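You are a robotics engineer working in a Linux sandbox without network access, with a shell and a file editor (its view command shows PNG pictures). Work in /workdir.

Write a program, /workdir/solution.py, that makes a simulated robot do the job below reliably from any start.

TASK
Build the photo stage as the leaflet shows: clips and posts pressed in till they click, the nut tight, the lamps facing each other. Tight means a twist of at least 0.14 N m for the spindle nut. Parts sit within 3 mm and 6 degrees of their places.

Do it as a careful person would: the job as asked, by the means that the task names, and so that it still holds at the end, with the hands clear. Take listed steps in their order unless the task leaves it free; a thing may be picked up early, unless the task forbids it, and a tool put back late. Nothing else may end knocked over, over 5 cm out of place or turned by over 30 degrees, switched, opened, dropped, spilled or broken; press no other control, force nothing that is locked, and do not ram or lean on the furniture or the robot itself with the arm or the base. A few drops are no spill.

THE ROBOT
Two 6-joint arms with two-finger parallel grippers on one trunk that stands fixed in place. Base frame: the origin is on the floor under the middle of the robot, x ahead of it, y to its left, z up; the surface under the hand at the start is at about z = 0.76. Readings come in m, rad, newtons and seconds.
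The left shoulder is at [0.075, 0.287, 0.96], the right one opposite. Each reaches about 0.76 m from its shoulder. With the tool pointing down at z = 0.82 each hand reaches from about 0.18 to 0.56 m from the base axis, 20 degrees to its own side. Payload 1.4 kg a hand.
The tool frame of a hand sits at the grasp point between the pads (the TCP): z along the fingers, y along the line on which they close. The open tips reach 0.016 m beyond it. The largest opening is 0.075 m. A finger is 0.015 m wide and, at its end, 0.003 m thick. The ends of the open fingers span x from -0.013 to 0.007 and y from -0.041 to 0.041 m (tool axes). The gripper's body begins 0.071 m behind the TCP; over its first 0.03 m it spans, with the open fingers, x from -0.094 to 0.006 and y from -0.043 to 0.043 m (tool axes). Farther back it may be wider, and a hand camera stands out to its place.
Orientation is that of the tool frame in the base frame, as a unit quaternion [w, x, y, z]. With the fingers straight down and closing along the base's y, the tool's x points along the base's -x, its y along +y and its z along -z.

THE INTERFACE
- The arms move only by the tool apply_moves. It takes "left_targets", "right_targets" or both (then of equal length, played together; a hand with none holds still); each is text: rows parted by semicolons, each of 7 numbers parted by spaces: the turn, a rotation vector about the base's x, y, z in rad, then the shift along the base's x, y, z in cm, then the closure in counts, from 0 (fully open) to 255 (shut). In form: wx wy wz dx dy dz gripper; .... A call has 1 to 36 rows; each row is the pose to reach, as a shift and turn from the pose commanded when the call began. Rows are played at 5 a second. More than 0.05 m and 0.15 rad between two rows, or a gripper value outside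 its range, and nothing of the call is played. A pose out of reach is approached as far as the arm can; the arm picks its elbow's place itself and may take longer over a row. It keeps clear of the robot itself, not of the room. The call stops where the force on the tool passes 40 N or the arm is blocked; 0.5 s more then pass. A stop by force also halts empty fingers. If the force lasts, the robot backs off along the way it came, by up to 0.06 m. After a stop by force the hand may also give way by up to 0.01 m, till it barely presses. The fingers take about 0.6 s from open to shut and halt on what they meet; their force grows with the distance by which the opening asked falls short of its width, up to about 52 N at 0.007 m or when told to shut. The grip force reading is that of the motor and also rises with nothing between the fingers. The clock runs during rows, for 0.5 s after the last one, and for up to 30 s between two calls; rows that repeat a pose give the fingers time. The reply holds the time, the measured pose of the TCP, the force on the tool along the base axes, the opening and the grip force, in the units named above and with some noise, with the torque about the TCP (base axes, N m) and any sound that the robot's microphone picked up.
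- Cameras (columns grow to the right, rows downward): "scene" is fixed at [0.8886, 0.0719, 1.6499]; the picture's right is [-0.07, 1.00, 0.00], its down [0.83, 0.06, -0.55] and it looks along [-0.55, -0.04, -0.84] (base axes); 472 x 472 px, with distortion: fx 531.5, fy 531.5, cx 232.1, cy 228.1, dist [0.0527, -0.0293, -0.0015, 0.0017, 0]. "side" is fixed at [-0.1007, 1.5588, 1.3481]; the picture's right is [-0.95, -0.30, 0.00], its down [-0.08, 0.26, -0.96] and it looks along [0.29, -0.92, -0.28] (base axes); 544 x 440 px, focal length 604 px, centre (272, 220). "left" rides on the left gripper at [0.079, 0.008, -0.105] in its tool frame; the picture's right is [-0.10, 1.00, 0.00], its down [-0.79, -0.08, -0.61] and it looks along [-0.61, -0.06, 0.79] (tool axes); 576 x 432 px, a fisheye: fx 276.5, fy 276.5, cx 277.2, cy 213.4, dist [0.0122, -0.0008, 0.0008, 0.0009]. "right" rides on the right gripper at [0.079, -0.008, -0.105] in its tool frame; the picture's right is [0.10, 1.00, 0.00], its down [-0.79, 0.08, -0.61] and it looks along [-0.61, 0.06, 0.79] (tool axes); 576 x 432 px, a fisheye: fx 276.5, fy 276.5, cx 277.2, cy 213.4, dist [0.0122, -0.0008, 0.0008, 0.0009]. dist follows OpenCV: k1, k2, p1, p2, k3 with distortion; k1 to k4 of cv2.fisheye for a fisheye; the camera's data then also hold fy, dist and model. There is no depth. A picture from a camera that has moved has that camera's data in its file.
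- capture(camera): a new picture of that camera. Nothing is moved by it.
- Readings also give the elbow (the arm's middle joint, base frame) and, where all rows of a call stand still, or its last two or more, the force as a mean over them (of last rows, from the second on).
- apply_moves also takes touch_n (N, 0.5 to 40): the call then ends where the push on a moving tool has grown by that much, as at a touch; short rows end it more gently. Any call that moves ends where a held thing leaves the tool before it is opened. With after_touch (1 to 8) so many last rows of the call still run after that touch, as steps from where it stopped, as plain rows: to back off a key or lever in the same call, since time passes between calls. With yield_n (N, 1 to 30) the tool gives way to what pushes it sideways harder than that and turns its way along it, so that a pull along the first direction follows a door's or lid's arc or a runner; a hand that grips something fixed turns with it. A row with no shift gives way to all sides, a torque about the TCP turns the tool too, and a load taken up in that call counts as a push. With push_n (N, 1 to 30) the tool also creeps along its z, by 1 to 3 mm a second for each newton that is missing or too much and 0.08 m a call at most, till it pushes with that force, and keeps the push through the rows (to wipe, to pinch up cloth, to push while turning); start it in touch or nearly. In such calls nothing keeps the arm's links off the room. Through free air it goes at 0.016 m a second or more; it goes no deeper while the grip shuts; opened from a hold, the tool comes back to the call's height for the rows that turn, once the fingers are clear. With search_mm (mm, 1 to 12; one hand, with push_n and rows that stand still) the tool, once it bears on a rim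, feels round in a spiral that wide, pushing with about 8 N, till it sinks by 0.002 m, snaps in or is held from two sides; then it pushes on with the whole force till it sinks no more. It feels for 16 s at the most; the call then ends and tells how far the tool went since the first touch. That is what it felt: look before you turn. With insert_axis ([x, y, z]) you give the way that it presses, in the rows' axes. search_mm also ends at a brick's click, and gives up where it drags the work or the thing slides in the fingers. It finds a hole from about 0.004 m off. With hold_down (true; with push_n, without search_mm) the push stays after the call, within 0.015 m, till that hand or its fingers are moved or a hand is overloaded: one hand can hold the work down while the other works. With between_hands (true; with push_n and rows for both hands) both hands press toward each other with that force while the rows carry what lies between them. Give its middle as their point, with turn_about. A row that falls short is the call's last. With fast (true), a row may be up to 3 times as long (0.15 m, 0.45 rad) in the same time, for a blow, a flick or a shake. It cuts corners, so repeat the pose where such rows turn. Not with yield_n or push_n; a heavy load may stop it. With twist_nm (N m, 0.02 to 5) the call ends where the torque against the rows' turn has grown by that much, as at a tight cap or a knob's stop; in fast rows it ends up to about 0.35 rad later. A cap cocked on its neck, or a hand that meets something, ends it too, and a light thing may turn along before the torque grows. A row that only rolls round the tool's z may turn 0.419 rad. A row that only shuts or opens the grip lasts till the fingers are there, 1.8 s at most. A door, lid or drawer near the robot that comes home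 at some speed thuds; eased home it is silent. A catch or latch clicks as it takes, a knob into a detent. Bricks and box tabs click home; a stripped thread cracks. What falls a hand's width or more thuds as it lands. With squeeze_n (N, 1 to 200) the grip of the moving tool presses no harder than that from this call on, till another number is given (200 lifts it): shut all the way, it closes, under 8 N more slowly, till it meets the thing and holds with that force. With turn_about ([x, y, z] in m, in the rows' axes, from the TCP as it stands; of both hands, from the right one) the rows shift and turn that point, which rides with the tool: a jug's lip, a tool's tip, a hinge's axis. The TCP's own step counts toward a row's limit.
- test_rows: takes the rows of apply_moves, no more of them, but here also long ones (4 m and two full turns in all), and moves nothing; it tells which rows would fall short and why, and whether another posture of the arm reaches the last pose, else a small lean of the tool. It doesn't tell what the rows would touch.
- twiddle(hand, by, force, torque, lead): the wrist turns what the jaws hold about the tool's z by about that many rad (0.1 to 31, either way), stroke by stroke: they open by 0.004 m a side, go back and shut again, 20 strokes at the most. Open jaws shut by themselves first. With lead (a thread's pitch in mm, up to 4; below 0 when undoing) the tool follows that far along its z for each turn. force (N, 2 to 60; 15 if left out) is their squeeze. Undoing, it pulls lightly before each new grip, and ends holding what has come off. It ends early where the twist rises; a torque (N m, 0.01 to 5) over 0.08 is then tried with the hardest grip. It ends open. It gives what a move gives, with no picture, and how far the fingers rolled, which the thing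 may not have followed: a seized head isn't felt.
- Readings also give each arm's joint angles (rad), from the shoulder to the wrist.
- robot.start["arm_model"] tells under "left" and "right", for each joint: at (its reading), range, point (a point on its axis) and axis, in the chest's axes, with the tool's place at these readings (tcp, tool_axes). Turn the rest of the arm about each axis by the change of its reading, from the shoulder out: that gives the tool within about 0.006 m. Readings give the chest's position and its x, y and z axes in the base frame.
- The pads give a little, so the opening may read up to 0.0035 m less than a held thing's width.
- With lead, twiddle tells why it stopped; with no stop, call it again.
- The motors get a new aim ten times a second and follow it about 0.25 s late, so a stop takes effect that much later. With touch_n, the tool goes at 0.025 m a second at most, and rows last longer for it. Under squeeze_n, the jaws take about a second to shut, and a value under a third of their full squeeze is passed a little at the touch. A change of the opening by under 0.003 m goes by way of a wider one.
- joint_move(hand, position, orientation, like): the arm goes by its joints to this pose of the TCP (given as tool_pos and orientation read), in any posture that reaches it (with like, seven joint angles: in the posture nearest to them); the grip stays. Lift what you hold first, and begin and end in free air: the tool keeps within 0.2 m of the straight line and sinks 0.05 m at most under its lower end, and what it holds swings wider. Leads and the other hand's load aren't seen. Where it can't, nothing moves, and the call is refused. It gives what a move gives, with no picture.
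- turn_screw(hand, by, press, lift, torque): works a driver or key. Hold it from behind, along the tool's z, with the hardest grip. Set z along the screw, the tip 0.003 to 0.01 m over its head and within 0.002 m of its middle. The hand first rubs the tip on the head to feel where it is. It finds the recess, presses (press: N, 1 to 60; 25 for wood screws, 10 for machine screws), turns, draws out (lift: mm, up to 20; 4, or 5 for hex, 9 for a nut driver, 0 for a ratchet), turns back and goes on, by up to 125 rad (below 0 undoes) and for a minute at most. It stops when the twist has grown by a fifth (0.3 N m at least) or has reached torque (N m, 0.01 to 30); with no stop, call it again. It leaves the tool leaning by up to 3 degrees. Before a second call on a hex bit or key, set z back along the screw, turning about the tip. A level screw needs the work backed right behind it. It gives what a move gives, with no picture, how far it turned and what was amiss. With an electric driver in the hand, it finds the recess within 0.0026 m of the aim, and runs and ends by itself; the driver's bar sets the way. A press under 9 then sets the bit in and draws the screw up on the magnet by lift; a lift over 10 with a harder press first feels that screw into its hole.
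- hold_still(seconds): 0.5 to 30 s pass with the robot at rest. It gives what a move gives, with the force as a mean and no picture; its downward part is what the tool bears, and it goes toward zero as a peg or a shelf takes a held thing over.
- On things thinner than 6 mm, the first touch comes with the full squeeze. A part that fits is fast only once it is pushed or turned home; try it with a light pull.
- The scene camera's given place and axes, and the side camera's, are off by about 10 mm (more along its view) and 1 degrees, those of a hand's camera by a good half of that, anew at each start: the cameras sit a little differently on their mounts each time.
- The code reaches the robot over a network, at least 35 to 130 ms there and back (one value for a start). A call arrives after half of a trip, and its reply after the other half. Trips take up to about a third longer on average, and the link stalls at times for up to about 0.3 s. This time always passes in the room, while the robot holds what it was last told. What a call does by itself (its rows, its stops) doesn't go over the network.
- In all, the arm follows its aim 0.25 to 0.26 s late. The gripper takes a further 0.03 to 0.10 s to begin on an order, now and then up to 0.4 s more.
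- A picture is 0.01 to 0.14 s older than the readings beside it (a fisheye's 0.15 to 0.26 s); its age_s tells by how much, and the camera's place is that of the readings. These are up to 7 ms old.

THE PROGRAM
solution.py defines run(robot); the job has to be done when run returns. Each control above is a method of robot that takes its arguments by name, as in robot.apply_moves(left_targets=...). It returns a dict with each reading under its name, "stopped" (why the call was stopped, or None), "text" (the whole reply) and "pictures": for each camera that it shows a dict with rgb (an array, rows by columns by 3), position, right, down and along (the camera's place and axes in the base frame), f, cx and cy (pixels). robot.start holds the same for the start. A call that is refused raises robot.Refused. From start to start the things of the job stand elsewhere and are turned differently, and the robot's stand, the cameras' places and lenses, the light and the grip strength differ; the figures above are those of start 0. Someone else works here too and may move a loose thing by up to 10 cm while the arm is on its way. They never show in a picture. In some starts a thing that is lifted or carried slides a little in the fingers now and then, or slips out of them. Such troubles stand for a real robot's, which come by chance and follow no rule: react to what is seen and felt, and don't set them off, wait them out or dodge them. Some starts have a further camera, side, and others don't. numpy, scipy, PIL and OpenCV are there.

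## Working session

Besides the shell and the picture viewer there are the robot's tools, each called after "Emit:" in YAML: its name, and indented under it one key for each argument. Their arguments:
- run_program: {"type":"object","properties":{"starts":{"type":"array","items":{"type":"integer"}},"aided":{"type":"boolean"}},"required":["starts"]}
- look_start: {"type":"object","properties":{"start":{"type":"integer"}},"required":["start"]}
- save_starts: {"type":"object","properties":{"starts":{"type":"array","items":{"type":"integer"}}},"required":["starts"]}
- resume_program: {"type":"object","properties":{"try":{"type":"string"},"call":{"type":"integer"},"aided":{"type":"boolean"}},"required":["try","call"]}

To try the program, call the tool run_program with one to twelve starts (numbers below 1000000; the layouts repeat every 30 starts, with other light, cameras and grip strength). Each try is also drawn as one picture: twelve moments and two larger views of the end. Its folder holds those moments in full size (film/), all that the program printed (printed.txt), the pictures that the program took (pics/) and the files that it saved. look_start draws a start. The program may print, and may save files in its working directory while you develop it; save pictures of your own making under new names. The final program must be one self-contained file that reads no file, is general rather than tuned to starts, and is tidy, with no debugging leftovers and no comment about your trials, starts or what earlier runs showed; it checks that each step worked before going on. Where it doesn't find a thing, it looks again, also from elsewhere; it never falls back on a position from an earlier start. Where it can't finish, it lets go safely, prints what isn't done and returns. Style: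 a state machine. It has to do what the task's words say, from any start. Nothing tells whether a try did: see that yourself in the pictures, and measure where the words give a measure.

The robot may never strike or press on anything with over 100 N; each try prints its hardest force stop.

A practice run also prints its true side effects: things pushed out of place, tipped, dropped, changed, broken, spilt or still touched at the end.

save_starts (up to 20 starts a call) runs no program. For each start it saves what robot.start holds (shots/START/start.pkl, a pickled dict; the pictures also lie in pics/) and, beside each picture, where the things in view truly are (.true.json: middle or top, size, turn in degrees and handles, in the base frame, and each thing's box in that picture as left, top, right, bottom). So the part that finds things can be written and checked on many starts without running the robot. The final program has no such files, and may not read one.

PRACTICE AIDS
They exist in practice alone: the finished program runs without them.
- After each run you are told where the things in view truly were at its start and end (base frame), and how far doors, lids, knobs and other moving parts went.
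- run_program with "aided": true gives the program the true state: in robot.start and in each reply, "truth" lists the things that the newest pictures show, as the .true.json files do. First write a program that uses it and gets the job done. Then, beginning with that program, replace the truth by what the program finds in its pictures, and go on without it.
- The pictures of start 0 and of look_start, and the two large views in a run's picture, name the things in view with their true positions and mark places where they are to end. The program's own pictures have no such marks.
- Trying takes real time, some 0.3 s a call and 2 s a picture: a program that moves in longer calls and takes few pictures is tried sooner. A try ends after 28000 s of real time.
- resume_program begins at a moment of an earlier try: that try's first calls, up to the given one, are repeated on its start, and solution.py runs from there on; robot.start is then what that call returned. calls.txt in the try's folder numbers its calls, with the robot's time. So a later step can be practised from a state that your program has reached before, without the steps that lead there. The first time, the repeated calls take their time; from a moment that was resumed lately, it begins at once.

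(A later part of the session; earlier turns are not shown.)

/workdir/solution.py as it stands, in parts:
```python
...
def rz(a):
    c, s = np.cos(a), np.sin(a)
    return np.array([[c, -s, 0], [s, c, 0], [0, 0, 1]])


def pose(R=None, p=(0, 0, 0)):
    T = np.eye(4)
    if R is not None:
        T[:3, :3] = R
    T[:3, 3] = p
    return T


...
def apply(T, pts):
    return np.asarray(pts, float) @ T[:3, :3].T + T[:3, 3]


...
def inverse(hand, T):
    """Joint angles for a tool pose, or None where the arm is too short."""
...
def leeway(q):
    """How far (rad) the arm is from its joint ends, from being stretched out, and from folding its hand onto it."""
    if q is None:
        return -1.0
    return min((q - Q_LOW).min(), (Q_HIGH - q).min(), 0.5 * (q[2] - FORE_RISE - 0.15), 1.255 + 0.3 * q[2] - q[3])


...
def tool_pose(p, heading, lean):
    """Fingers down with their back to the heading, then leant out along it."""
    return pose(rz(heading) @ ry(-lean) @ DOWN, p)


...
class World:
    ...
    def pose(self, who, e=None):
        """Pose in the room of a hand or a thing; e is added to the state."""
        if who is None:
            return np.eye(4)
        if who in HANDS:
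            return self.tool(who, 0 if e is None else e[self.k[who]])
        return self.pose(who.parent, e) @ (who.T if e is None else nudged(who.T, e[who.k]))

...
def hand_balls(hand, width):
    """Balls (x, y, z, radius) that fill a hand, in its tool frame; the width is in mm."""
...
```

View /workdir/runs/013_start24/film.png

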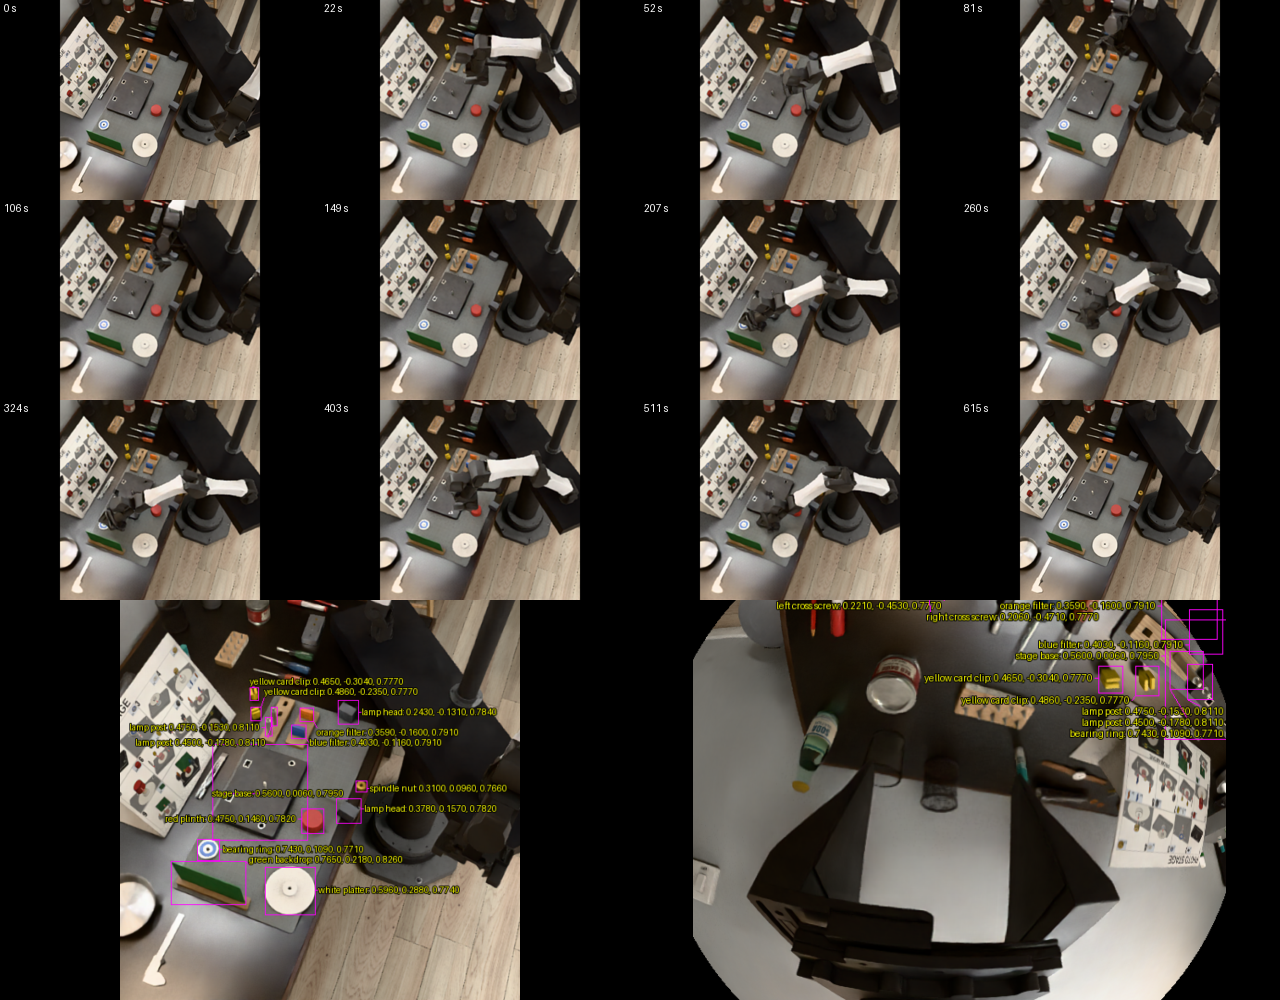

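```bash
cd /workdir; cat lq.py; python lq.py 013_start24 81 86; python lq.py 013_start24 142 146; python lq.py 013_start24 163 167; sed -n 1,60p src/parts.py | grep -n -A8 "'ring'"; grep -n -B1 -A6 "'ring'" src/parts.py
```

```text
import pickle,sys,numpy as np
np.set_printoptions(precision=1,suppress=True,linewidth=200)
L=pickle.load(open(f'/workdir/runs/{sys.argv[1]}/log.pkl','rb'))
for e in L:
    if int(sys.argv[2])<=e['n']<=int(sys.argv[3]):
        if e.get('kind')=='send': print(e['n'],e['hand'][0],e['rows'],'dq',1000*(e['q']-e['q0']),'lag',1000*(e['aim']-e['q']),'f',e['f'],'w %.1f'%(e['width']*1000))
        elif e['name'] in('apply_moves','joint_move'):
            x={k:v for k,v in e['reply'].items() if ('reach' in k or k in('stopped','heard')) and v}
            if x or e['name']=='joint_move': print(e['n'],e['name'],x)
81 l 2 dq [-0.   0.5  0.9 -0.4 -0.1  0.1] lag [ -5.4  29.1  22.2 -26.   18.7  10.8] f [0.6, 0.4, 1.9] w 0.0
82 l 6 dq [ -5.2  42.4  10.1 -45.1   7.4  -9.1] lag [ -6.9  38.5 -28.9 -21.2  16.1 -11.5] f [-4.6, 1.3, 1.0] w 0.0
83 l 5 dq [-1.  17.2 -6.8  0.1 -0.4  0.3] lag [ 0.7 49.3 13.6 12.6  2.3 -8.3] f [1.5, 0.5, 2.1] w 0.0
84 l 20 dq [   6.4 -211.   461.1 -231.9   -6.9    1.7] lag [  7.9 -28.6  30.6   8.8 -15.2 -24.1] f [3.0, -1.6, 0.9] w 0.0
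85 l 2 dq [ 0.4 -0.2  1.2 -0.5  3.   1.2] lag [ 4.9 -4.8 -2.8 14.5 10.8  9.8] f [-1.0, 0.1, -0.6] w 0.0
86 l 8 dq [   1.4 -100.3    0.5  111.3   -3.2   -5. ] lag [  6.8 -42.7 -23.8  19.1 -15.8 -11.7] f [-0.5, 0.1, -1.6] w 0.0
142 l 3 dq [  1.1   4.8 -13.8  10.3  -0.2   4.6] lag [  9.6  29.8 -12.4  12.8 -19.9  14.4] f [-3.1, 1.9, 1.5] w 0.0
143 l 5 dq [ -2.6  18.3   3.7 -14.7   2.1  -1. ] lag [  2.3  71.6  21.3  89.8   2.4 -16.8] f [1.3, -0.1, 5.9] w 0.0
144 l 20 dq [   1.7 -230.6  488.7 -227.    -0.    -3.9] lag [  7.1  -2.7  41.9  57.6 -13.8 -31.6] f [2.6, -1.2, 3.0] w 0.0
145 l 2 dq [ 0.  -1.4  0.2 -2.   4.9  2.2] lag [ 4.1 -5.1 -1.6 13.6  8.5  9. ] f [-0.8, 0.9, 0.3] w 0.0
146 l 8 dq [  2.1 -98.   -7.8 112.7  -4.9  -5.2] lag [  4.8 -44.4 -15.8  14.8 -15.5 -13.2] f [-0.5, -0.8, -1.5] w 0.0
163 l 3 dq [  6.5  -4.8  12.3 -11.3  -6.8   5.2] lag [  0.5 -40.7  15.6 -17.1 -14.8  16.5] f [3.7, -1.1, -1.2] w 0.0
164 l 5 dq [-2.  16.5  5.6 -8.7  2.5 -0. ] lag [  1.7  81.5  22.9 102.8   2.5 -21.2] f [-2.8, 0.9, 8.0] w 0.0
165 l 20 dq [   2.4 -221.   462.5 -206.7   -4.5  -12. ] lag [  6.4   6.5  44.1  75.4 -10.8 -27.7] f [2.1, -1.2, 4.1] w 0.0
166 l 3 dq [ 0.1 -2.7  1.  -2.5  5.1  2. ] lag [ 4.1 -4.3 -1.9 12.2  8.4  9.5] f [0.3, 0.4, 1.2] w 0.0
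167 l 8 dq [   1.2 -104.1    0.8   99.5   -3.3   -5.2] lag [  5.7 -38.8 -24.9  26.5 -17.5 -13.2] f [-0.8, -1.6, -1.6] w 0.0
143-    'board': Kind(board_solids()),
144:    'ring': Kind([Disc('steel', 26, 0, 10), Disc('blue', 21.2, 10, 10.03), Disc('white', 12.1, 10, 10.06),
145-                  Disc('black', 4.9, 10, 10.09)], 24, [Hold((0, 0, 0), 'y', 52, 12.5, 0.3)], [UPRIGHT]),
146-    'platter': Kind([Disc('white', 60, 0, 5), Disc('white', 18, 5, 17), Disc('black', 4.45, 17, 17.05)], 24,
147-                    [Hold((0, 0, 0), 'y', 36, 12, 5.3)], [UPRIGHT]),
148-    'nut': Kind([Disc('brass', 13, 0, 12), Disc('bore', 4.5, 12, 12.05)], 24, [Hold((0, 0, 0), 'y', 26, 12, 0.3)],
149-                [UPRIGHT]),
150-    'plinth': Kind([Disc('red', 27, 0, 33), Disc('black', 18.4, -0.05, 0)], 24, [Hold((0, 0, 20), 'y', 54, 7)],
```

```bash
cd /workdir; cat src/kin.py | sed -n 60,198p
```

```text
def apply(T, pts):
    return np.asarray(pts, float) @ T[:3, :3].T + T[:3, 3]


def shifted(T, d):
    return pose(T[:3, :3], T[:3, 3] + d)


def unit(v):
    v = np.asarray(v, float)
    return v / (np.linalg.norm(v, axis=-1, keepdims=True) + 1e-12)


def wrap(a, period=2 * np.pi):
    return (a + period / 2) % period - period / 2


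def gap(A, B):
    """Distance and angle between two poses."""
    return np.linalg.norm(A[:3, 3] - B[:3, 3]), np.linalg.norm(rotvec(A[:3, :3] @ B[:3, :3].T))


def nudged(T, e):
    """A pose turned about its own origin by e[:3] and shifted by e[3:]."""
    return pose(rot(e[:3]) @ T[:3, :3], T[:3, 3] + e[3:])


def offset(A, B):
    """The nudge that takes pose B to pose A."""
    return np.r_[rotvec(A[:3, :3] @ B[:3, :3].T), A[:3, 3] - B[:3, 3]]


def spread(tilt, turn, level, height):
    """A covariance of nudges from standard deviations in degrees and mm."""
    return np.diag(np.r_[np.radians([tilt, tilt, turn]), np.array([level, level, height]) / 1000] ** 2)


def about(cov, lever):
    """A covariance of nudges about some point, as seen at another that lies by the lever from it."""
    A = np.eye(6)
    A[3:, :3] = np.cross(np.eye(3), lever).T
    return A @ cov @ A.T


def heading_of(T):
    return np.arctan2(T[1, 0], T[0, 0])


def between(A, B, s):
    return pose(rot(s * rotvec(B[:3, :3] @ A[:3, :3].T)) @ A[:3, :3], (1 - s) * A[:3, 3] + s * B[:3, 3])


# ---------------------------------------------------------------- arm kinematics
# Joint angles are kept as turns about the base's own axes, the same for both arms:
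# shoulder yaw, three pitches, wrist swing, wrist roll.

UPPER, FORE, FORE_RISE = 0.264, np.hypot(0.245, 0.06), np.arctan2(0.06, 0.245)
WRIST_DROP, TCP_AT = 0.074, np.array([0.044, 0.0, 0.1663])
Q_LOW = np.array([-2.5, -1.53, 0.035, -1.535, -1.535, -2.059])
Q_HIGH = np.array([2.5, 2.05, 3.05, 1.535, 1.535, 2.059])


def shoulder(hand):
    return np.array([0.06, 0.3 * SIDE[hand], 0.96])


def joints_of(hand, read):
    s = SIDE[hand]
    return np.array([-s * read[0], read[1], read[3], read[4], s * (read[5] - np.pi / 2), s * read[6]])


def chain(hand, q):
    """Points on the joint axes, the axes and the tool pose."""
    R1 = rz(q[0])
    p1 = shoulder(hand)
    p2 = p1 + 0.02 * R1[:, 0]
    p3 = p2 + R1 @ ry(q[1]) @ [0, 0, UPPER]
    p4 = p3 + R1 @ ry(q[1] + q[2] - np.pi / 2 - FORE_RISE) @ [FORE, 0, 0]
    R4 = R1 @ ry(q[1] + q[2] + q[3] - np.pi)
    p5 = p4 - WRIST_DROP * R4[:, 2]
    R5 = R4 @ rx(q[4])
    R = R5 @ rz(q[5]) @ DOWN
    points = np.array([p1, p2, p3, p4, p5, p5])
    axes = np.array([UP, R1[:, 1], R1[:, 1], R1[:, 1], R4[:, 0], R5[:, 2]])
    return points, axes, pose(R, p5 + R @ TCP_AT)


def forward(hand, q):
    return chain(hand, q)[2]


def jacobian(hand, q, at=None):
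    """Turn and shift of the tool (or of a point that rides with it) for each joint."""
    points, axes, T = chain(hand, q)
    return np.vstack([axes.T, np.cross(axes, (T[:3, 3] if at is None else at) - points).T])


def weight_torque(hand, q):
    """Roughly what the links' weight does to each joint, in N m."""
    P, axes, T = chain(hand, q)
    links = [(1, 1.2, (P[1] + P[2]) / 2), (2, 1.0, (P[2] + P[3]) / 2), (3, 0.45, (P[3] + P[4]) / 2),
             (5, 1.0, apply(T, [-0.035, 0, -0.1]))]
    return sum(9.81 * mass * (np.arange(6) <= last) * (axes * np.cross(UP, centre - P)).sum(1)
               for last, mass, centre in links)


def inverse(hand, T):
    """Joint angles for a tool pose, or None where the arm is too short."""
    w = T[:3, 3] - T[:3, :3] @ TCP_AT - shoulder(hand)
    yaw = np.arctan2(w[1], w[0])
    M = rz(-yaw) @ T[:3, :3] @ DOWN
    swing = -np.arcsin(np.clip(M[1, 2], -1, 1))
    pitch, roll = np.arctan2(M[0, 2], M[2, 2]), np.arctan2(M[1, 0], M[1, 1])
    r = np.hypot(w[0], w[1]) + WRIST_DROP * np.sin(pitch) - 0.02
    z = w[2] + WRIST_DROP * np.cos(pitch)
    c = (r * r + z * z - UPPER ** 2 - FORE ** 2) / (2 * UPPER * FORE)
    if abs(c) > 1:
        return None
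    bend = np.arccos(c)
    q2 = np.arctan2(r, z) - np.arctan2(FORE * np.sin(bend), UPPER + FORE * c)
    q3 = bend + FORE_RISE
    return np.array([yaw, q2, q3, wrap(pitch + np.pi - q2 - q3), swing, roll])


def leeway(q):
    """How far (rad) the arm is from its joint ends, from being stretched out, and from folding its hand onto it."""
    if q is None:
        return -1.0
    return min((q - Q_LOW).min(), (Q_HIGH - q).min(), 0.5 * (q[2] - FORE_RISE - 0.15), 1.255 + 0.3 * q[2] - q[3])


def read_pose(reply, hand):
    w, x, y, z = reply[hand + '_orientation']
    return pose(Rotation.from_quat([x, y, z, w]).as_matrix(), reply[hand + '_tool_pos'])


def tool_pose(p, heading, lean):
    """Fingers down with their back to the heading, then leant out along it."""
    return pose(rz(heading) @ ry(-lean) @ DOWN, p)
```

```bash
cd /workdir; cat py; cat src/room.py; sed -n 1,30p p1.py
```

```text
#!/bin/bash
cd /workdir; OMP_NUM_THREADS=1 PYTHONPATH=/workdir:$PYTHONPATH python "$@"


# ---------------------------------------------------------------- keeping clear

# the robot's stand, with the berth that the arms keep round it
STAND = [box('black', (-90, 183), (-450, 450), (790, 885))]
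STAND += [Disc('black', 48, 860, 1000, (60, y)) for y in (-300, 300)]
RAISE = np.array([0, -1.0, 0, 1.0, 0, 0])


@functools.lru_cache(None)
def hand_balls(hand, width):
    """Balls (x, y, z, radius) that fill a hand, in its tool frame; the width is in mm."""
    balls = []
    for z in (16, 12, 8, 3, -3, -10, -18, -27, -37, -48, -60, -70):
        back, thick = max(-6 - (16 - z) * 0.885, -80), np.interp(z, (-70, -44, -14, 16), (27, 21, 8.5, 2.8))
        for x in np.linspace(back, 6.3, int((6.3 - back) / (6 + (16 - z) / 11)) + 1):
            balls += [(x, s * (width / 2 + y), z, 0) for s in (-1, 1) for y in (0, thick)]
    balls += [(x, y, -81, 12.5) for x in np.linspace(-85, -3, 6) for y in np.linspace(-37, 37, 6)]
    balls += [(-44, 0, z, 35) for z in (-110, -138, -166)] + [(x, 0, -116, 10) for x in range(-5, 75, 15)]
    balls.append((86, 8 * SIDE[hand], -114, 22))
    return np.array(balls) / 1000


def moved(T, balls):
    return np.c_[apply(T, balls[:, :3]), balls[:, 3]]


def balls_gap(A, B):
    return (cdist(A[:, :3], B[:, :3]) - A[:, 3:] - B[:, 3]).min()


def arms_gap(A, B):
    """The gap between the balls of two arms; the robot keeps a wide berth round its long links, the last ten balls."""
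    gaps = cdist(A[:, :3], B[:, :3]) - A[:, 3:] - B[:, 3]
    return min(gaps.min(), min(gaps[-10:].min(), gaps[:, -10:].min()) - 0.04)


def arm_balls(hand, q):
    """Balls along the wrist and the forearm, then five along the upper arm."""
    P, axes, _ = chain(hand, q)
    links = [[P[4] + 0.04 * axes[4], (P[3] + P[4]) / 2], np.linspace(P[3], P[2], 6)[:-1], np.linspace(P[2], P[1], 6)[:-1]]
    return np.c_[np.concatenate(links), np.full(12, 0.036)]


class Room:
    """What one hand has to keep clear of, as things stand now; "but" leaves things out."""

    def __init__(self, world, hand, but=(), other=True):
        self.world, self.hand = world, hand
        bodies = [(STAND, np.eye(4))]
        bodies += [(t.solids, world.pose(t)) for t in world.things if t.found and t.parent != hand and t not in but]
        self.solids = [(s, inv(T)) for solids, T in bodies for s in solids if s.thick]
        self.middles = np.array([apply(inv(T), s.middle) for s, T in self.solids])
        self.sizes = np.array([s.size for s, _ in self.solids])
        self.load = [np.pad(apply(t.T, t.kind.skin), ((0, 0), (0, 1))) for t in world.things
                     if t.found and t.parent == hand and t not in but]
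        self.other = None
        if other:
            mate = world.arms[OTHER[hand]]
            self.other = self.balls(mate.hand, mate.q, world.tool(mate.hand), mate.width)

    def balls(self, hand, q, T, width, load=()):
        return np.concatenate([moved(T, b) for b in [hand_balls(hand, round(width * 1000))] + list(load)]
                              + [arm_balls(hand, q)])

    def clearance(self, q, width, T=None, far=0.03):
        """The least gap between the hand with its load and anything else, up to far."""
        T = self.world.rough_tool(self.hand, q) if T is None else T
        balls = self.balls(self.hand, q, T, width, self.load)
        P, r = balls[:-5, :3], balls[:-5, 3]
        least = min(far, (P[:, 2] - r).min() - TABLE, balls_gap(balls[:-12], balls[-5:]))
        near = cdist(self.middles, P) - r - self.sizes[:, None] < least
        for i in np.flatnonzero(near.any(1)):
            solid, into = self.solids[i]
            least = min(least, (solid.depth(apply(into, P[near[i]])) - r[near[i]]).min())
        if self.other is not None and balls_gap(balls[::-3], self.other[::-3]) < 0.12 + far:
            least = min(least, arms_gap(balls, self.other) - 0.003)
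        return least

    def passable(self, a, b, width, margin):
        n = int(np.abs((b - a) * [0.6, 0.6, 0.5, 0.3, 0.25, 0.15]).sum() / 0.02) + 2
        order = sorted(range(1, n), key=lambda i: -(i & -i))
        return all(self.clearance(a + (b - a) * i / n, width) >= margin for i in order)

    def route(self, a, b, width):
        """Corners of a free way between two sets of joint angles, or None."""
        margin = min(0.02, 0.8 * self.clearance(a, width), 0.8 * self.clearance(b, width))
        margin = margin if margin > 0 else 1.3 * margin - 0.001

        def free(p, q):
            return leeway(q) > -0.03 and self.clearance(q, width) >= margin and self.passable(p, q, width, margin)

        if free(a, b):
            return [a, b]
        trees = [[[q]] + [[q, q + i * RAISE] for i in (0.15, 0.35, 0.6) if free(q, q + i * RAISE)] for q in (a, b)]
        for first, last in sorted(itertools.product(*trees), key=lambda ends: ends[1][-1][3] + ends[0][-1][3]):
            if free(first[-1], last[-1]):
                return first + last[::-1]
        rng = np.random.default_rng(0)
        for i in range(500):
            tree, others = trees[i % 2], trees[1 - i % 2]
            branch = tree[rng.integers(len(tree))]
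            q = branch[-1] + rng.choice([0.1, 0.2, 0.4]) * (rng.normal(0, 1, 6) + 0.4 * RAISE)
            if leeway(q) > 0.03 and free(branch[-1], q):
                tree.append(branch + [q])
                other = min(others, key=lambda way: np.abs(way[-1] - q)[:5].sum())
                if free(q, other[-1]):
                    way = (tree[-1] + other[::-1])[::1 - 2 * (i % 2)]
                    for k in range(len(way) - 2, 0, -1):
                        if free(way[k - 1], way[k + 1]):
                            del way[k]
                    return way
        return None


def viewpoints(world, hand, target, near, far, rng, count, leans=(-0.5, 0.7), aside=0.2):
    """Joint angles and tool poses from which a hand's camera has a point in the free part of its picture."""
    out = np.arctan2(*(target - shoulder(hand))[1::-1])
    for _ in range(count):
        R = tool_pose((0, 0, 0), out + rng.uniform(-1.8, 1.8), rng.uniform(*leans))[:3, :3] @ rx(rng.uniform(-0.4, 0.4))
        ray = R @ unit([-rng.uniform(0.12, 0.36), rng.uniform(-aside, aside), 1])
        T = pose(R, target - ray * rng.uniform(near, far) - R @ MOUNTS[hand][:3, 3])
        q = world.joints_for(hand, T, False)
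        if leeway(q) > 0.08:
            yield q, T
"""planner on the true layouts"""
import os,time
os.environ['PARTS']='kin cam fit parts arm world find room plan seats'
from dev import *
import importlib.util
def truth(s):
    T={}
    for c in ['scene','left','right','side']:
        try: d=json.load(open(f'/workdir/shots/{s}/pics/000_{c}.true.json'))
        except: continue
        for t in d['things']: T[(t['name'],tuple(t['centre']))]=t
    return list(T.values())
KIND={'bearing ring':'ring','white platter':'platter','spindle nut':'nut','red plinth':'plinth','lamp post':'post','yellow card clip':'clip','lamp head':'lamp','orange filter':'orange','blue filter':'blue','green backdrop':'backdrop'}
def true_pose(t,k=0):
    n=KIND[t['name']];K=KINDS[n];yaw=np.radians(t['yaw'])
    if n=='clip' and t['tilt']>60:
        r=K.rests[2 if t['foot_top_z'][1]-t['foot_top_z'][0]>.0225 else 1]
        return pose(rz(yaw),t['centre'][:2]+[t['foot_top_z'][0]])@r
    return pose(rz(yaw),t['centre'][:2]+[max(t['foot_top_z'][0],BOARD if t['tilt']>3 else 0)])
def make_world(s):
    class R: start=load(s)
    arms={h:Arm(R,h) for h in HANDS}; w=World(arms); tr=truth(s)
    b=[t for t in tr if t['name']=='stage base'][0]; base=w.add('base'); w.put(base,None,pose(rz(np.radians(b['yaw']+90)),b['centre'][:2]+[BASE_TOP]),spread(1,1,1,1))
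    b=[t for t in tr if 'backdrop' in t['name']][0]; board=w.add('board'); w.put(board,None,pose(rz(np.radians(b['yaw'])),b['centre'][:2]+[BOARD])@pose(None,[-.055,-.293,0]),spread(1,1,1,1))
    for t in tr:
        if t['name'] in KIND: w.put(w.add(KIND[t['name']]),None,true_pose(t),spread(1,1,1,1))
    return w,base,board
def lean(o): return int(round(np.degrees(np.arccos(-(o.pose@o.grasp.T)[2,2]))))
if __name__=='__main__':
  for s in eval(sys.argv[1]):
```

```bash
cd /workdir; cat > r1.py <<'E'
from solution import *
for roll in (0,30,45,60,90,110):
  out=[]
  for lean in range(35,86,5):
    best=None
    for r in np.arange(.6,.8,.002):
        R=tool_pose([0,0,0],0,np.radians(lean))[:3,:3]@rz(np.radians(roll))
        T=pose(R,np.array([.06+r,.3,.770])-R@[0,0,.014])
        q=inverse('left',T)
        if leeway(q)>0.0: best=(r,q,T)
    if best:
        b=hand_balls('left',0); P=apply(best[2],b[:,:3]); low=(P[:,2]-b[:,3])[b[:,3]>0].min()
        out.append('%d:%.3f(%.0f)'%(lean,best[0],(low-.766)*1000))
  print(roll,*out)
E
./py r1.py
```

```text
0 35:0.642(38) 40:0.662(25) 45:0.682(12) 50:0.700(-2) 55:0.716(-15) 60:0.732(-28) 65:0.744(-42) 70:0.754(-55) 75:0.762(-68) 80:0.766(-80) 85:0.768(-93)
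30 35:0.646(46) 40:0.666(35) 45:0.686(23) 50:0.704(10) 55:0.720(-2) 60:0.734(-15) 65:0.746(-28) 70:0.754(-40) 75:0.762(-53) 80:0.766(-65) 85:0.766(-77)
45 35:0.652(55) 40:0.672(45) 45:0.690(34) 50:0.708(22) 55:0.724(10) 60:0.736(-2) 65:0.748(-14) 70:0.756(-26) 75:0.762(-38) 80:0.764(-50) 85:0.766(-62)
60 35:0.660(52) 40:0.678(45) 45:0.696(37) 50:0.714(29) 55:0.728(21) 60:0.740(13) 65:0.750(3) 70:0.758(-8) 75:0.762(-20) 80:0.764(-31) 85:0.762(-43)
90 35:0.678(48) 40:0.696(40) 45:0.712(33) 50:0.726(24) 55:0.738(16) 60:0.748(7) 65:0.756(-2) 70:0.760(-11) 75:0.762(-20) 80:0.762(-28) 85:0.758(-37)
110 35:0.690(33) 40:0.708(23) 45:0.722(14) 50:0.736(4) 55:0.746(-6) 60:0.754(-16) 65:0.760(-26) 70:0.762(-36) 75:0.762(-46) 80:0.760(-55) 85:0.754(-64)
```

```bash
cd /workdir; for d in runs/*; do echo $d $(tail -1 $d/printed.txt | grep -o "calls.*") $(grep "==" $d/trace.txt 2>/dev/null | tail -1 | grep -o "wall.*") $(stat -c %y $d/printed.txt | cut -c12-19); done; ps aux --sort=-%mem | head -5 | cut -c1-200
```

```text
runs/002_start1
runs/004_start0 18:37:34
runs/005_start0 18:51:06
runs/006_start2 19:00:44
runs/006_start3 19:00:40
runs/006_start7 19:00:40
runs/006_start9 19:00:40
runs/007_start2 calls 649 wall 3017 20:28:07
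runs/007_start28 calls 99 wall 412 19:44:42
runs/007_start7 calls 574 wall 2838 20:25:07
runs/007_start9 calls 99 wall 416 19:44:46
runs/008_start2 calls 319 wall 357 20:50:37
runs/008_start7 calls 319 wall 361 20:50:41
runs/009_start14 calls 398 wall 1748 22:08:20
runs/009_start19 calls 356 wall 1530 22:03:28
runs/009_start2 calls 211 wall 1151 21:57:05
runs/009_start21 calls 262 wall 1302 21:59:34
runs/009_start28 calls 391 wall 1646 22:05:21
runs/009_start7 calls 180 wall 963 21:55:17
runs/010_start7 calls 196 wall 1005 23:08:03
runs/011_start1 calls 827 t 2446 wall 6365 wall 6355 cpu 283 01:56:16
runs/011_start13 wall 405 cpu 14 00:08:34
runs/011_start17 calls 849 t 2532 wall 6513 wall 6502 cpu 325 01:56:04
runs/011_start18 calls 932 t 2459 wall 5984 wall 5958 cpu 292 01:49:55
runs/011_start22 calls 861 t 2447 wall 6504 wall 6492 cpu 287 01:56:58
runs/011_start24 calls 939 t 2850 wall 6887 wall 6875 cpu 548 02:04:57
runs/011_start25 calls 480 t 1438 wall 3937 wall 3922 cpu 282 01:15:44
runs/011_start26 wall 396 cpu 12 00:08:31
runs/011_start4 wall 393 cpu 13 00:07:29
runs/011_start5 wall 417 cpu 14 00:08:32
runs/011_start8 wall 416 cpu 11 00:07:30
runs/011_start9 wall 394 cpu 13 00:07:30
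runs/012_start0 calls 1032 t 1951 wall 4320 wall 4316 cpu 190 04:10:53
runs/012_start2 calls 840 t 1654 wall 3847 wall 3841 cpu 184 04:03:54
runs/012_start22 calls 1003 t 1979 wall 4426 wall 4421 cpu 188 04:12:39
runs/012_start3 calls 910 t 1711 wall 3927 wall 3918 cpu 171 04:04:21
runs/012_start4 calls 919 t 1790 wall 4033 wall 4027 cpu 203 04:06:06
runs/012_start5 calls 1399 t 2602 wall 5533 wall 5527 cpu 263 04:31:59
runs/013_start24 calls 283 t 615 wall 1229 wall 1225 cpu 108 05:14:32
USER       PID %CPU %MEM    VSZ   RSS TTY      STAT START   TIME COMMAND
root         1  0.5  0.3  69736 14952 ?        S<Ll Dec21   3:35 /process_api --firecracker-init --addr 0.0.0.0:2024 --max-ws-buffer-size 32768 --block-local-connections --log-vsock-port 5002 --contro
agent    23886  0.0  0.1   7112  4196 ?        R    05:16   0:00 ps aux --sort=-%mem
agent      447  0.0  0.0   6156  3632 ?        Ss   Dec21   0:01 bash /dev/fd/3tail: cannot open 'runs/002_start1/printed.txt' for reading: No such file or directory
stat: cannot statx 'runs/002_start1/printed.txt': No such file or directory
```

```bash
cd /workdir; sed -n 80,140p fake.py; cat src/cam.py; cat runs/011_start13/printed.txt | tail -3; cat /sys/fs/cgroup/memory.max 2>/dev/null; free -m
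```

```text
            for th in s.things[2:]:
                K=Z.KINDS[th[0]]; G=Z.inv(T)@th[1]; ys=np.linspace(-s.w[h]/2,s.w[h]/2,151); P=np.array([(x,y,z) for x in(-.003,.003) for z in(.004,.009,.014) for y in ys])
                ins=np.min([so.depth(Z.apply(Z.inv(G),P)) for so in K.solids],0)<0
                if ins.any() and np.ptp(P[ins,1])>w:
                    s.w[h]=np.ptp(P[ins,1])+.0005; G[1,3]-=(P[ins,1].max()+P[ins,1].min())/2; s.held[h]=(th,G); return
        s.w[h]=w
    def apply_moves(s,**k):
        for h in Z.HANDS:
            if h+'_targets' in k:
                rows=np.array([r.split() for r in k[h+'_targets'].split(';')],float); A=Z.forward(h,s.aim[h]); last=A; s.t+=.2*len(rows)+.5; assert len(rows)<=36
                for r in rows:
                    T=Z.nudged(A,r[:6]*[1,1,1,.01,.01,.01]); g=Z.gap(T,last); last=T; assert g[0]<.05 and g[1]<.15
                    s.aim[h]=Z.inverse(h,T); s.move(h); s.grip(h,.075*(1-r[6]/255))
        return s.reply()
    def capture(s,camera):
        p=dict(s.start['pictures'][camera]); v=Z.View(p); s.npic+=1
        cam=s.tool(camera)@Z.MOUNTS[camera] if camera in Z.HANDS else v.T
        if camera not in s.rays: s.rays[camera]=v.bearing(np.stack(np.meshgrid(np.arange(v.w),np.arange(v.h)),-1).reshape(-1,2))
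        bodies=[([Z.box('finger',(190,1200),(-900,900),(700,760))],np.eye(4))]+[(Z.KINDS[n].solids,T) for n,T in s.things]+[(Z.finger_solids(round(s.w[h]*1000)),s.tool(h)) for h in Z.HANDS]
        d,paint,nrm,which=Z.cast(bodies,cam[:3,3],s.rays[camera]@cam[:3,:3].T)
        im=Z.PAINT_RGB[paint]*(0.7+0.3*nrm@Z.unit([.3,.2,1]))[:,None]; im[which==0]=(70,55,45); im[which<0]=170
        p['rgb']=cv2.GaussianBlur(im.reshape(v.h,v.w,3),(0,0),.8).clip(0,255).astype(np.uint8)
        if os.environ.get('PICS'): cv2.imwrite('/workdir/pics/%03d.png'%s.npic,p['rgb'][...,::-1])
        r=dict(pictures={camera:p}); return r
if __name__=='__main__':
    Z.World.check_mount=lambda s,v:True
    os.makedirs('/tmp/f'+sys.argv[1],exist_ok=True); os.chdir('/tmp/f'+sys.argv[1])
    f=Fake(int(sys.argv[1])); t0=time.time()
    Z.run(f); print('robot time',round(f.t),'pictures',f.npic,'cpu',round(time.time()-t0))
    for st in f.steps:
        c=[T for n,T in f.things if n==st.name]; T=min(c,key=lambda T:Z.gap(T,st.P)[0]); print(st.title,round(Z.gap(T,st.P)[0]*1000,1),end='; ')


# ---------------------------------------------------------------- pictures

class View:
    """A picture with its lens; T is the camera's pose (x right, y down, z along)."""

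    def __init__(self, pic):
        self.rgb = np.asarray(pic['rgb'])
        self.h, self.w = self.rgb.shape[:2]
        u, _, vt = np.linalg.svd(np.array([pic['right'], pic['down'], pic['along']], float).T)
        self.T = pose(u @ vt, pic['position'])
        self.f = np.array([pic['f'], pic.get('fy', pic['f'])], float)
        self.c = np.array([pic['cx'], pic['cy']], float)
        self.fisheye = pic.get('model') == 'fisheye'
        self.k = np.array(pic.get('dist', np.zeros(5)), float)

    def lens(self, P):
        """Pixels of points given in the camera's own frame."""
        if self.fisheye:
            r = np.sqrt(P[..., 0] ** 2 + P[..., 1] ** 2) + 1e-12
            a = np.arctan2(r, P[..., 2])
            k, a2 = self.k, a * a
            s = a * (1 + a2 * (k[0] + a2 * (k[1] + a2 * (k[2] + a2 * k[3])))) / r
            return P[..., :2] * s[..., None] * self.f + self.c
        xy = np.clip(P[..., :2] / np.maximum(P[..., 2:], 1e-3), -1.3, 1.3)
        x, y, k = xy[..., 0], xy[..., 1], self.k
        r2 = x * x + y * y
        s = 1 + r2 * (k[0] + r2 * (k[1] + r2 * k[4]))
        xd = x * s + 2 * k[2] * x * y + k[3] * (r2 + 2 * x * x)
        yd = y * s + 2 * k[3] * x * y + k[2] * (r2 + 2 * y * y)
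        return np.stack([xd, yd], -1) * self.f + self.c

    def project(self, P, T=None):
        return self.lens(apply(inv(self.T if T is None else T), P))

    def bearing(self, uv):
        """Unit rays of pixels in the camera's own frame."""
        xy = (np.asarray(uv, float) - self.c) / self.f
        if self.fisheye:
            d = np.linalg.norm(xy, axis=-1) + 1e-12
            a, k = d, self.k
            for _ in range(4):
                a2 = a * a
                a = d / (1 + a2 * (k[0] + a2 * (k[1] + a2 * (k[2] + a2 * k[3]))))
            return np.concatenate([xy * (np.sin(a) / d)[..., None], np.cos(a)[..., None]], -1)
        P = np.concatenate([xy, np.ones_like(xy[..., :1])], -1)
        for _ in range(4):
            P[..., :2] += xy - (self.lens(P) - self.c) / self.f
        return unit(P)

    def on_level(self, uv, z, T):
        d = self.bearing(uv) @ T[:3, :3].T
        return T[:3, 3] + d * ((z - T[2, 3]) / np.minimum(d[..., 2:], -1e-3))

    def inside(self, uv, border=3):
        ok = (uv[..., 0] > border) & (uv[..., 0] < self.w - 1 - border)
        ok &= (uv[..., 1] > border) & (uv[..., 1] < self.h - 1 - border)
        if self.fisheye:
            ok &= np.linalg.norm(uv - self.c, axis=-1) < 282 - border
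        return ok

    def sample(self, uv, img=None):
        uv = np.asarray(uv, np.float32)
        flat = uv.reshape(-1, 1, 2) if uv.ndim != 3 else uv
        out = cv2.remap(colours(self) if img is None else img, flat, None, cv2.INTER_LINEAR,
                        borderMode=cv2.BORDER_REPLICATE)
        return out.reshape(uv.shape[:-1] + out.shape[2:])


@functools.lru_cache(6)
def colours(view):
    return view.rgb.astype(np.float32)


@functools.lru_cache(6)
def gradients(view):
    smooth = cv2.GaussianBlur(colours(view), (0, 0), 0.8)
    level = cv2.GaussianBlur(view.rgb.max(2).astype(np.float32), (0, 0), 2.0)[..., None] + 20
    return [cv2.Sobel(smooth, cv2.CV_32F, dx, 1 - dx) / (8 * level) for dx in (1, 0)]
               total        used        free      shared  buff/cache   available
Mem:            3987         398        3551          13         299        3588
Swap:              0           0           0
```

```bash
cd /workdir; cat src/find.py src/ground.py
```

```text
# ---------------------------------------------------------------- finding things in pictures

def socket_spots(view):
    """Pixels of dark holes within bright, colourless rims, the clearest first."""
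    grey = colours(view).min(2)
    spots = []
    for size in (7, 13, 25):
        shut = cv2.morphologyEx(grey, cv2.MORPH_CLOSE, cv2.getStructuringElement(cv2.MORPH_ELLIPSE, (size, size)))
        opened = cv2.morphologyEx(shut, cv2.MORPH_OPEN, np.ones((2 * size + 5, 2 * size + 5), np.uint8))
        holes = ((shut - grey > 0.4 * shut) & (shut > 1.25 * opened + 12)).astype(np.uint8)
        n, labels, stats, centres = cv2.connectedComponentsWithStats(holes)
        for i in range(1, n):
            x, y, w, h, area = stats[i]
            if area < max(4, 0.5 * w * h) or max(w, h) > 2.2 * size or not view.inside(centres[i], 6):
                continue
            a = np.linspace(0, 2 * np.pi, 16, endpoint=False)
            ring = np.c_[np.cos(a) * (w + 1), np.sin(a) * (h + 1)] / 2
            cuts = view.sample(centres[i] + np.linspace(0.9, 3.2, 14)[:, None, None] * ring, grey)
            rim, ground = cuts[:9].max(0), cuts[7:].min(0)
            clear = np.percentile((rim - np.maximum(ground, grey[labels == i].min())) / (rim + 10), 20)
            if clear > 0.15:
                spots.append((clear, centres[i]))
    kept = []
    for _, uv in sorted(spots, key=lambda spot: -spot[0]):
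        if all(np.linalg.norm(uv - other) > 6 for other in kept):
            kept.append(uv)
    return np.array(kept[:14]).reshape(-1, 2)


def base_guesses(view, cam):
    """Poses of the base at which three or four of its sockets lie on spots, the best first."""
    uv = socket_spots(view)
    uv = uv[(view.bearing(uv) @ cam[2, :3]) < -0.2]
    at = view.on_level(uv, BASE_TOP, cam)[:, :2] @ [1, 1j]
    marks = np.array(POST_SOCKETS + CLIP_SOCKETS) @ [0.001, 0.001j]
    guesses = {}
    for i, j in itertools.permutations(range(len(at)), 2):
        for a, b in itertools.combinations(range(4), 2):
            turn = (at[j] - at[i]) / (marks[b] - marks[a])
            miss = np.abs(at[i] + turn * (marks[:, None] - marks[a]) - at)
            hit, nearest = miss.min(1) < 0.02, miss.argmin(1)
            if abs(np.log(abs(turn))) < 0.25 and hit.sum() >= 3:
                centre = at[i] - turn * marks[a]
                T = pose(rz(np.angle(turn)), [centre.real, centre.imag, BASE_TOP])
                guesses[tuple(np.where(hit, nearest, -1))] = T
    ranked = []
    for pairs, T0 in guesses.items():
        pairs, T = np.array(pairs), T0
        P, goal = np.c_[marks.real, marks.imag, np.zeros(4)][pairs >= 0], uv[pairs[pairs >= 0]]
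        prior = np.linalg.inv(spread(3, 20, 50, 20))
        for _ in range(5):
            now = view.project(apply(T, P), cam).ravel()
            J = np.array([view.project(apply(nudged(T, e), P), cam).ravel() - now for e in np.eye(6) * 1e-5]).T / 1e-5
            T = nudged(T, np.linalg.solve(J.T @ J + prior, J.T @ (goal.ravel() - now) - prior @ offset(T, T0)))
        cost = ((view.project(apply(T, P), cam) - goal) ** 2).sum() + offset(T, T0) @ prior @ offset(T, T0)
        ranked.append((cost - 10 * len(P), T))
    return [T for _, T in sorted(ranked, key=lambda guess: guess[0])[:4]]


# ---------------------------------------------------------------- searching the table in many pictures at once

WHOLE_TABLE = ((0.16, -0.66), (0.84, 0.72))
CAMERA_DOUBT = spread(0.3, 0.3, 1.0, 1.0)


def uncovered(view):
    """Where a hand's picture is not covered by its own gripper."""
    uv = np.stack(np.meshgrid(np.arange(2, view.w, 4), np.arange(2, view.h, 4)), -1)
    rays = view.bearing(uv.reshape(-1, 2)) @ view.cam[:3, :3].T
    free = np.isinf(cast(view.hands, view.cam[:3, 3], rays)[0]).reshape(uv.shape[:2])
    free &= view.inside(uv, 4) & (uv[..., 1] < 0.69 * view.h)
    return cv2.erode(free.astype(np.float32), np.ones((5, 5)))


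def worth(view, points):
    """Pixels of points, and how much a picture tells of them: the more, the nearer and steeper it sees them."""
    uv, ray = view.project(points, view.cam), view.cam[:3, 3] - points
    far = np.sqrt(np.einsum('...c,...c->...', ray, ray))
    return uv, view.sample(uv / 4 - 0.5, view.free) * np.clip(ray[..., 2] / far - 0.35, 0, 1) / (far / 0.3) ** 2


def floor_at(bodies, xy):
    """The height of what lies under some places."""
    eye = np.array([0.45, 0.0, 100.0])
    rays = unit(np.c_[xy.reshape(-1, 2), np.full(xy.size // 2, BOARD)] - eye)
    return np.maximum(eye[2] + cast(bodies, eye, rays)[0] * rays[:, 2], TABLE).reshape(xy.shape[:-1])


class Ground:
    """Pictures laid over a grid of places, at some height over the bodies that bear things."""

    def __init__(self, views, area, bodies=(), cell=0.0025):
        self.views, self.cell = views, cell
        self.xy = np.stack(np.meshgrid(*(np.arange(a, b, cell) for a, b in zip(*area)), indexing='ij'), -1)
        self.floor = floor_at(bodies, self.xy)

    def mean(self, z, read):
        total = weights = 0
        for view in self.views:
            uv, weight = worth(view, np.dstack([self.xy, self.floor + z]))
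            total, weights = total + weight * read(view, uv), weights + weight
        return total / (weights + 0.03)

    def tinted(self, paint, z):
        return self.mean(z, lambda view, uv: view.sample(uv, tint(view, paint))).astype(np.float32)

    def edges(self, z):
        """The mean edge at each place, as a complex number of twice its direction."""
        def read(view, uv):
            grey = cv2.GaussianBlur(np.log(view.sample(uv).mean(2) + 15), (0, 0), 0.7)
            g = cv2.Sobel(grey, -1, 0, 1) / 8 + 1j * cv2.Sobel(grey, -1, 1, 0) / 8
            return g * g / (np.abs(g) * (np.abs(g) + 0.03) + 1e-9)
        return self.mean(z, read)

    def stencil(self, radius):
        k = np.arange(-int(radius / self.cell) - 1, int(radius / self.cell) + 2) * self.cell
        return np.stack(np.meshgrid(k, k, indexing='ij'), -1)

    @staticmethod
    def cover(field, inner, outer):
        kernel = inner / inner.sum() - outer / outer.sum()
        return cv2.filter2D(field, -1, kernel.astype(np.float32), borderType=cv2.BORDER_CONSTANT)

    def spots(self, paint, z, hole, radius):
        """How much each place is the middle of a patch of some colour."""
        r = np.linalg.norm(self.stencil(1.3 * radius + 0.01), axis=-1)
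        outer = (r > 1.3 * radius) & (r < 1.3 * radius + 0.01) | (r < 0.7 * hole)
        return self.cover(self.tinted(paint, z), (r >= hole) & (r < 0.9 * radius), outer)[None], [0.0]

    def oblongs(self, z, half):
        """How much each place is, in each turn, the middle of an oblong of edges; its weakest sides count most."""
        field, at = self.edges(z), self.stencil(np.hypot(*half) + 0.004)
        yaws, scores = np.arange(0, np.pi, np.pi / 18), []
        for yaw in yaws:
            local = at @ rz(yaw)[:2, :2]
            along = (field * np.exp(-2j * yaw)).real.astype(np.float32)
            sides = []
            for k, s in itertools.product((0, 1), (-1, 1)):
                side = np.exp(-0.5 * ((local[..., k] - s * half[k]) / 0.002) ** 2) * (np.abs(local[..., 1 - k]) < half[1 - k])
                sides.append((1 - 2 * k) * cv2.filter2D(along, -1, (side / side.sum()).astype(np.float32)))
            scores.append(np.sort(np.dstack(sides)) @ np.float32([0.4, 0.3, 0.2, 0.1]))
        r = np.linalg.norm(at, axis=-1) < min(half)
        return np.array(scores) * cv2.filter2D(self.tinted('grey', z), -1, r / r.sum()) ** 2, yaws

    def racks(self):
        """How much each place is, in each turn, the middle of the board, going by its wooden racks."""
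        field, at = self.tinted('wood', 0.019), self.stencil(0.36)
        yaws, scores = np.arange(-np.pi, np.pi, np.pi / 60), []
        for yaw in yaws:
            depth = np.min([(np.abs(at @ rz(yaw)[:2, :2] - s.middle[:2]) - np.ptp(s.corners, axis=0)[:2] / 2).max(-1)
                            for s in KINDS['board'].solids[1:4]], axis=0)
            scores.append(self.cover(field, depth < 0, (depth > 0.006) & (depth < 0.02)))
        return np.array(scores), yaws

    def peaks(self, votes, count, apart, taken=()):
        """The best places and turns, away from each other and from the (point, radius) that are taken."""
        scores, yaws = votes
        best, found = scores.max(0) * (self.floor < BASE_TOP + 0.04), []
        for point, radius in taken:
            best[np.linalg.norm(self.xy - point[:2], axis=-1) < radius] = 0
        while len(found) < count and best.max() > max(0.06, 0.4 * found[0][2] if found else 0):
            k = np.unravel_index(best.argmax(), best.shape)
            found.append((np.r_[self.xy[k], self.floor[k]], yaws[scores[:, k[0], k[1]].argmax()], best[k]))
            best[np.linalg.norm(self.xy - self.xy[k], axis=-1) < apart] = 0
        return found


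class Guess:
    """A pose that a thing may have, fitted to one picture after another; an unusual pose bears a handicap."""

    def __init__(self, kind, T, cov, handicap=0.0):
        self.kind, self.T, self.cov, self.handicap = kind, T, cov, handicap
        self.scores, self.fits = [], []

    def test(self, view, others, learn=True):
        match = fit(view, view.cam, self.kind.solids, self.T, learn * self.cov + CAMERA_DOUBT, view.hands + others)
        self.scores.append(match.score + 0.12 * self.kind.marking(view, match.T, others))
        self.fits.append((view, match.T))
        if learn and match.quality > 0.4:
            damp = np.linalg.inv(np.eye(6) + match.info @ CAMERA_DOUBT)
            self.cov = np.linalg.inv(np.linalg.inv(self.cov) + damp @ match.info)
            self.T = nudged(self.T, self.cov @ damp @ match.pull)

    @property
    def score(self):
        return np.mean(self.scores) - self.handicap


def best_views(views, point, others, count):
    """Pictures that show a point well and from different sides."""
    ways = [unit(view.cam[:3, 3] - point) for view in views]
    worths = np.array([worth(view, point + 0.012 * np.r_[np.eye(3), -np.eye(3)])[1].mean() for view in views])
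    for i, view in enumerate(views):
        hit = cast(others, view.cam[:3, 3], -ways[i][None])[0][0]
        worths[i] *= hit > np.linalg.norm(view.cam[:3, 3] - point) - 0.02
    chosen = []
    while len(chosen) < count and worths.max() > 0.02:
        k = worths.argmax()
        chosen.append(views[k])
        worths *= np.minimum(np.linalg.norm(np.array(ways) - ways[k], axis=1) / 0.5, 1)
    return chosen


def likeliest(guesses, views, others):
    """Sifts guesses picture by picture, and scores the last ones afresh."""
    for view in views:
        for guess in guesses:
            guess.test(view, others)
        guesses = sorted(guesses, key=lambda guess: -guess.score)[:max(3, len(guesses) // 2)]
    for guess in guesses[:4]:
        guess.scores, guess.fits = [], []
        for view in views:
            guess.test(view, others, False)
    return max(guesses[:4], key=lambda guess: guess.score)
```

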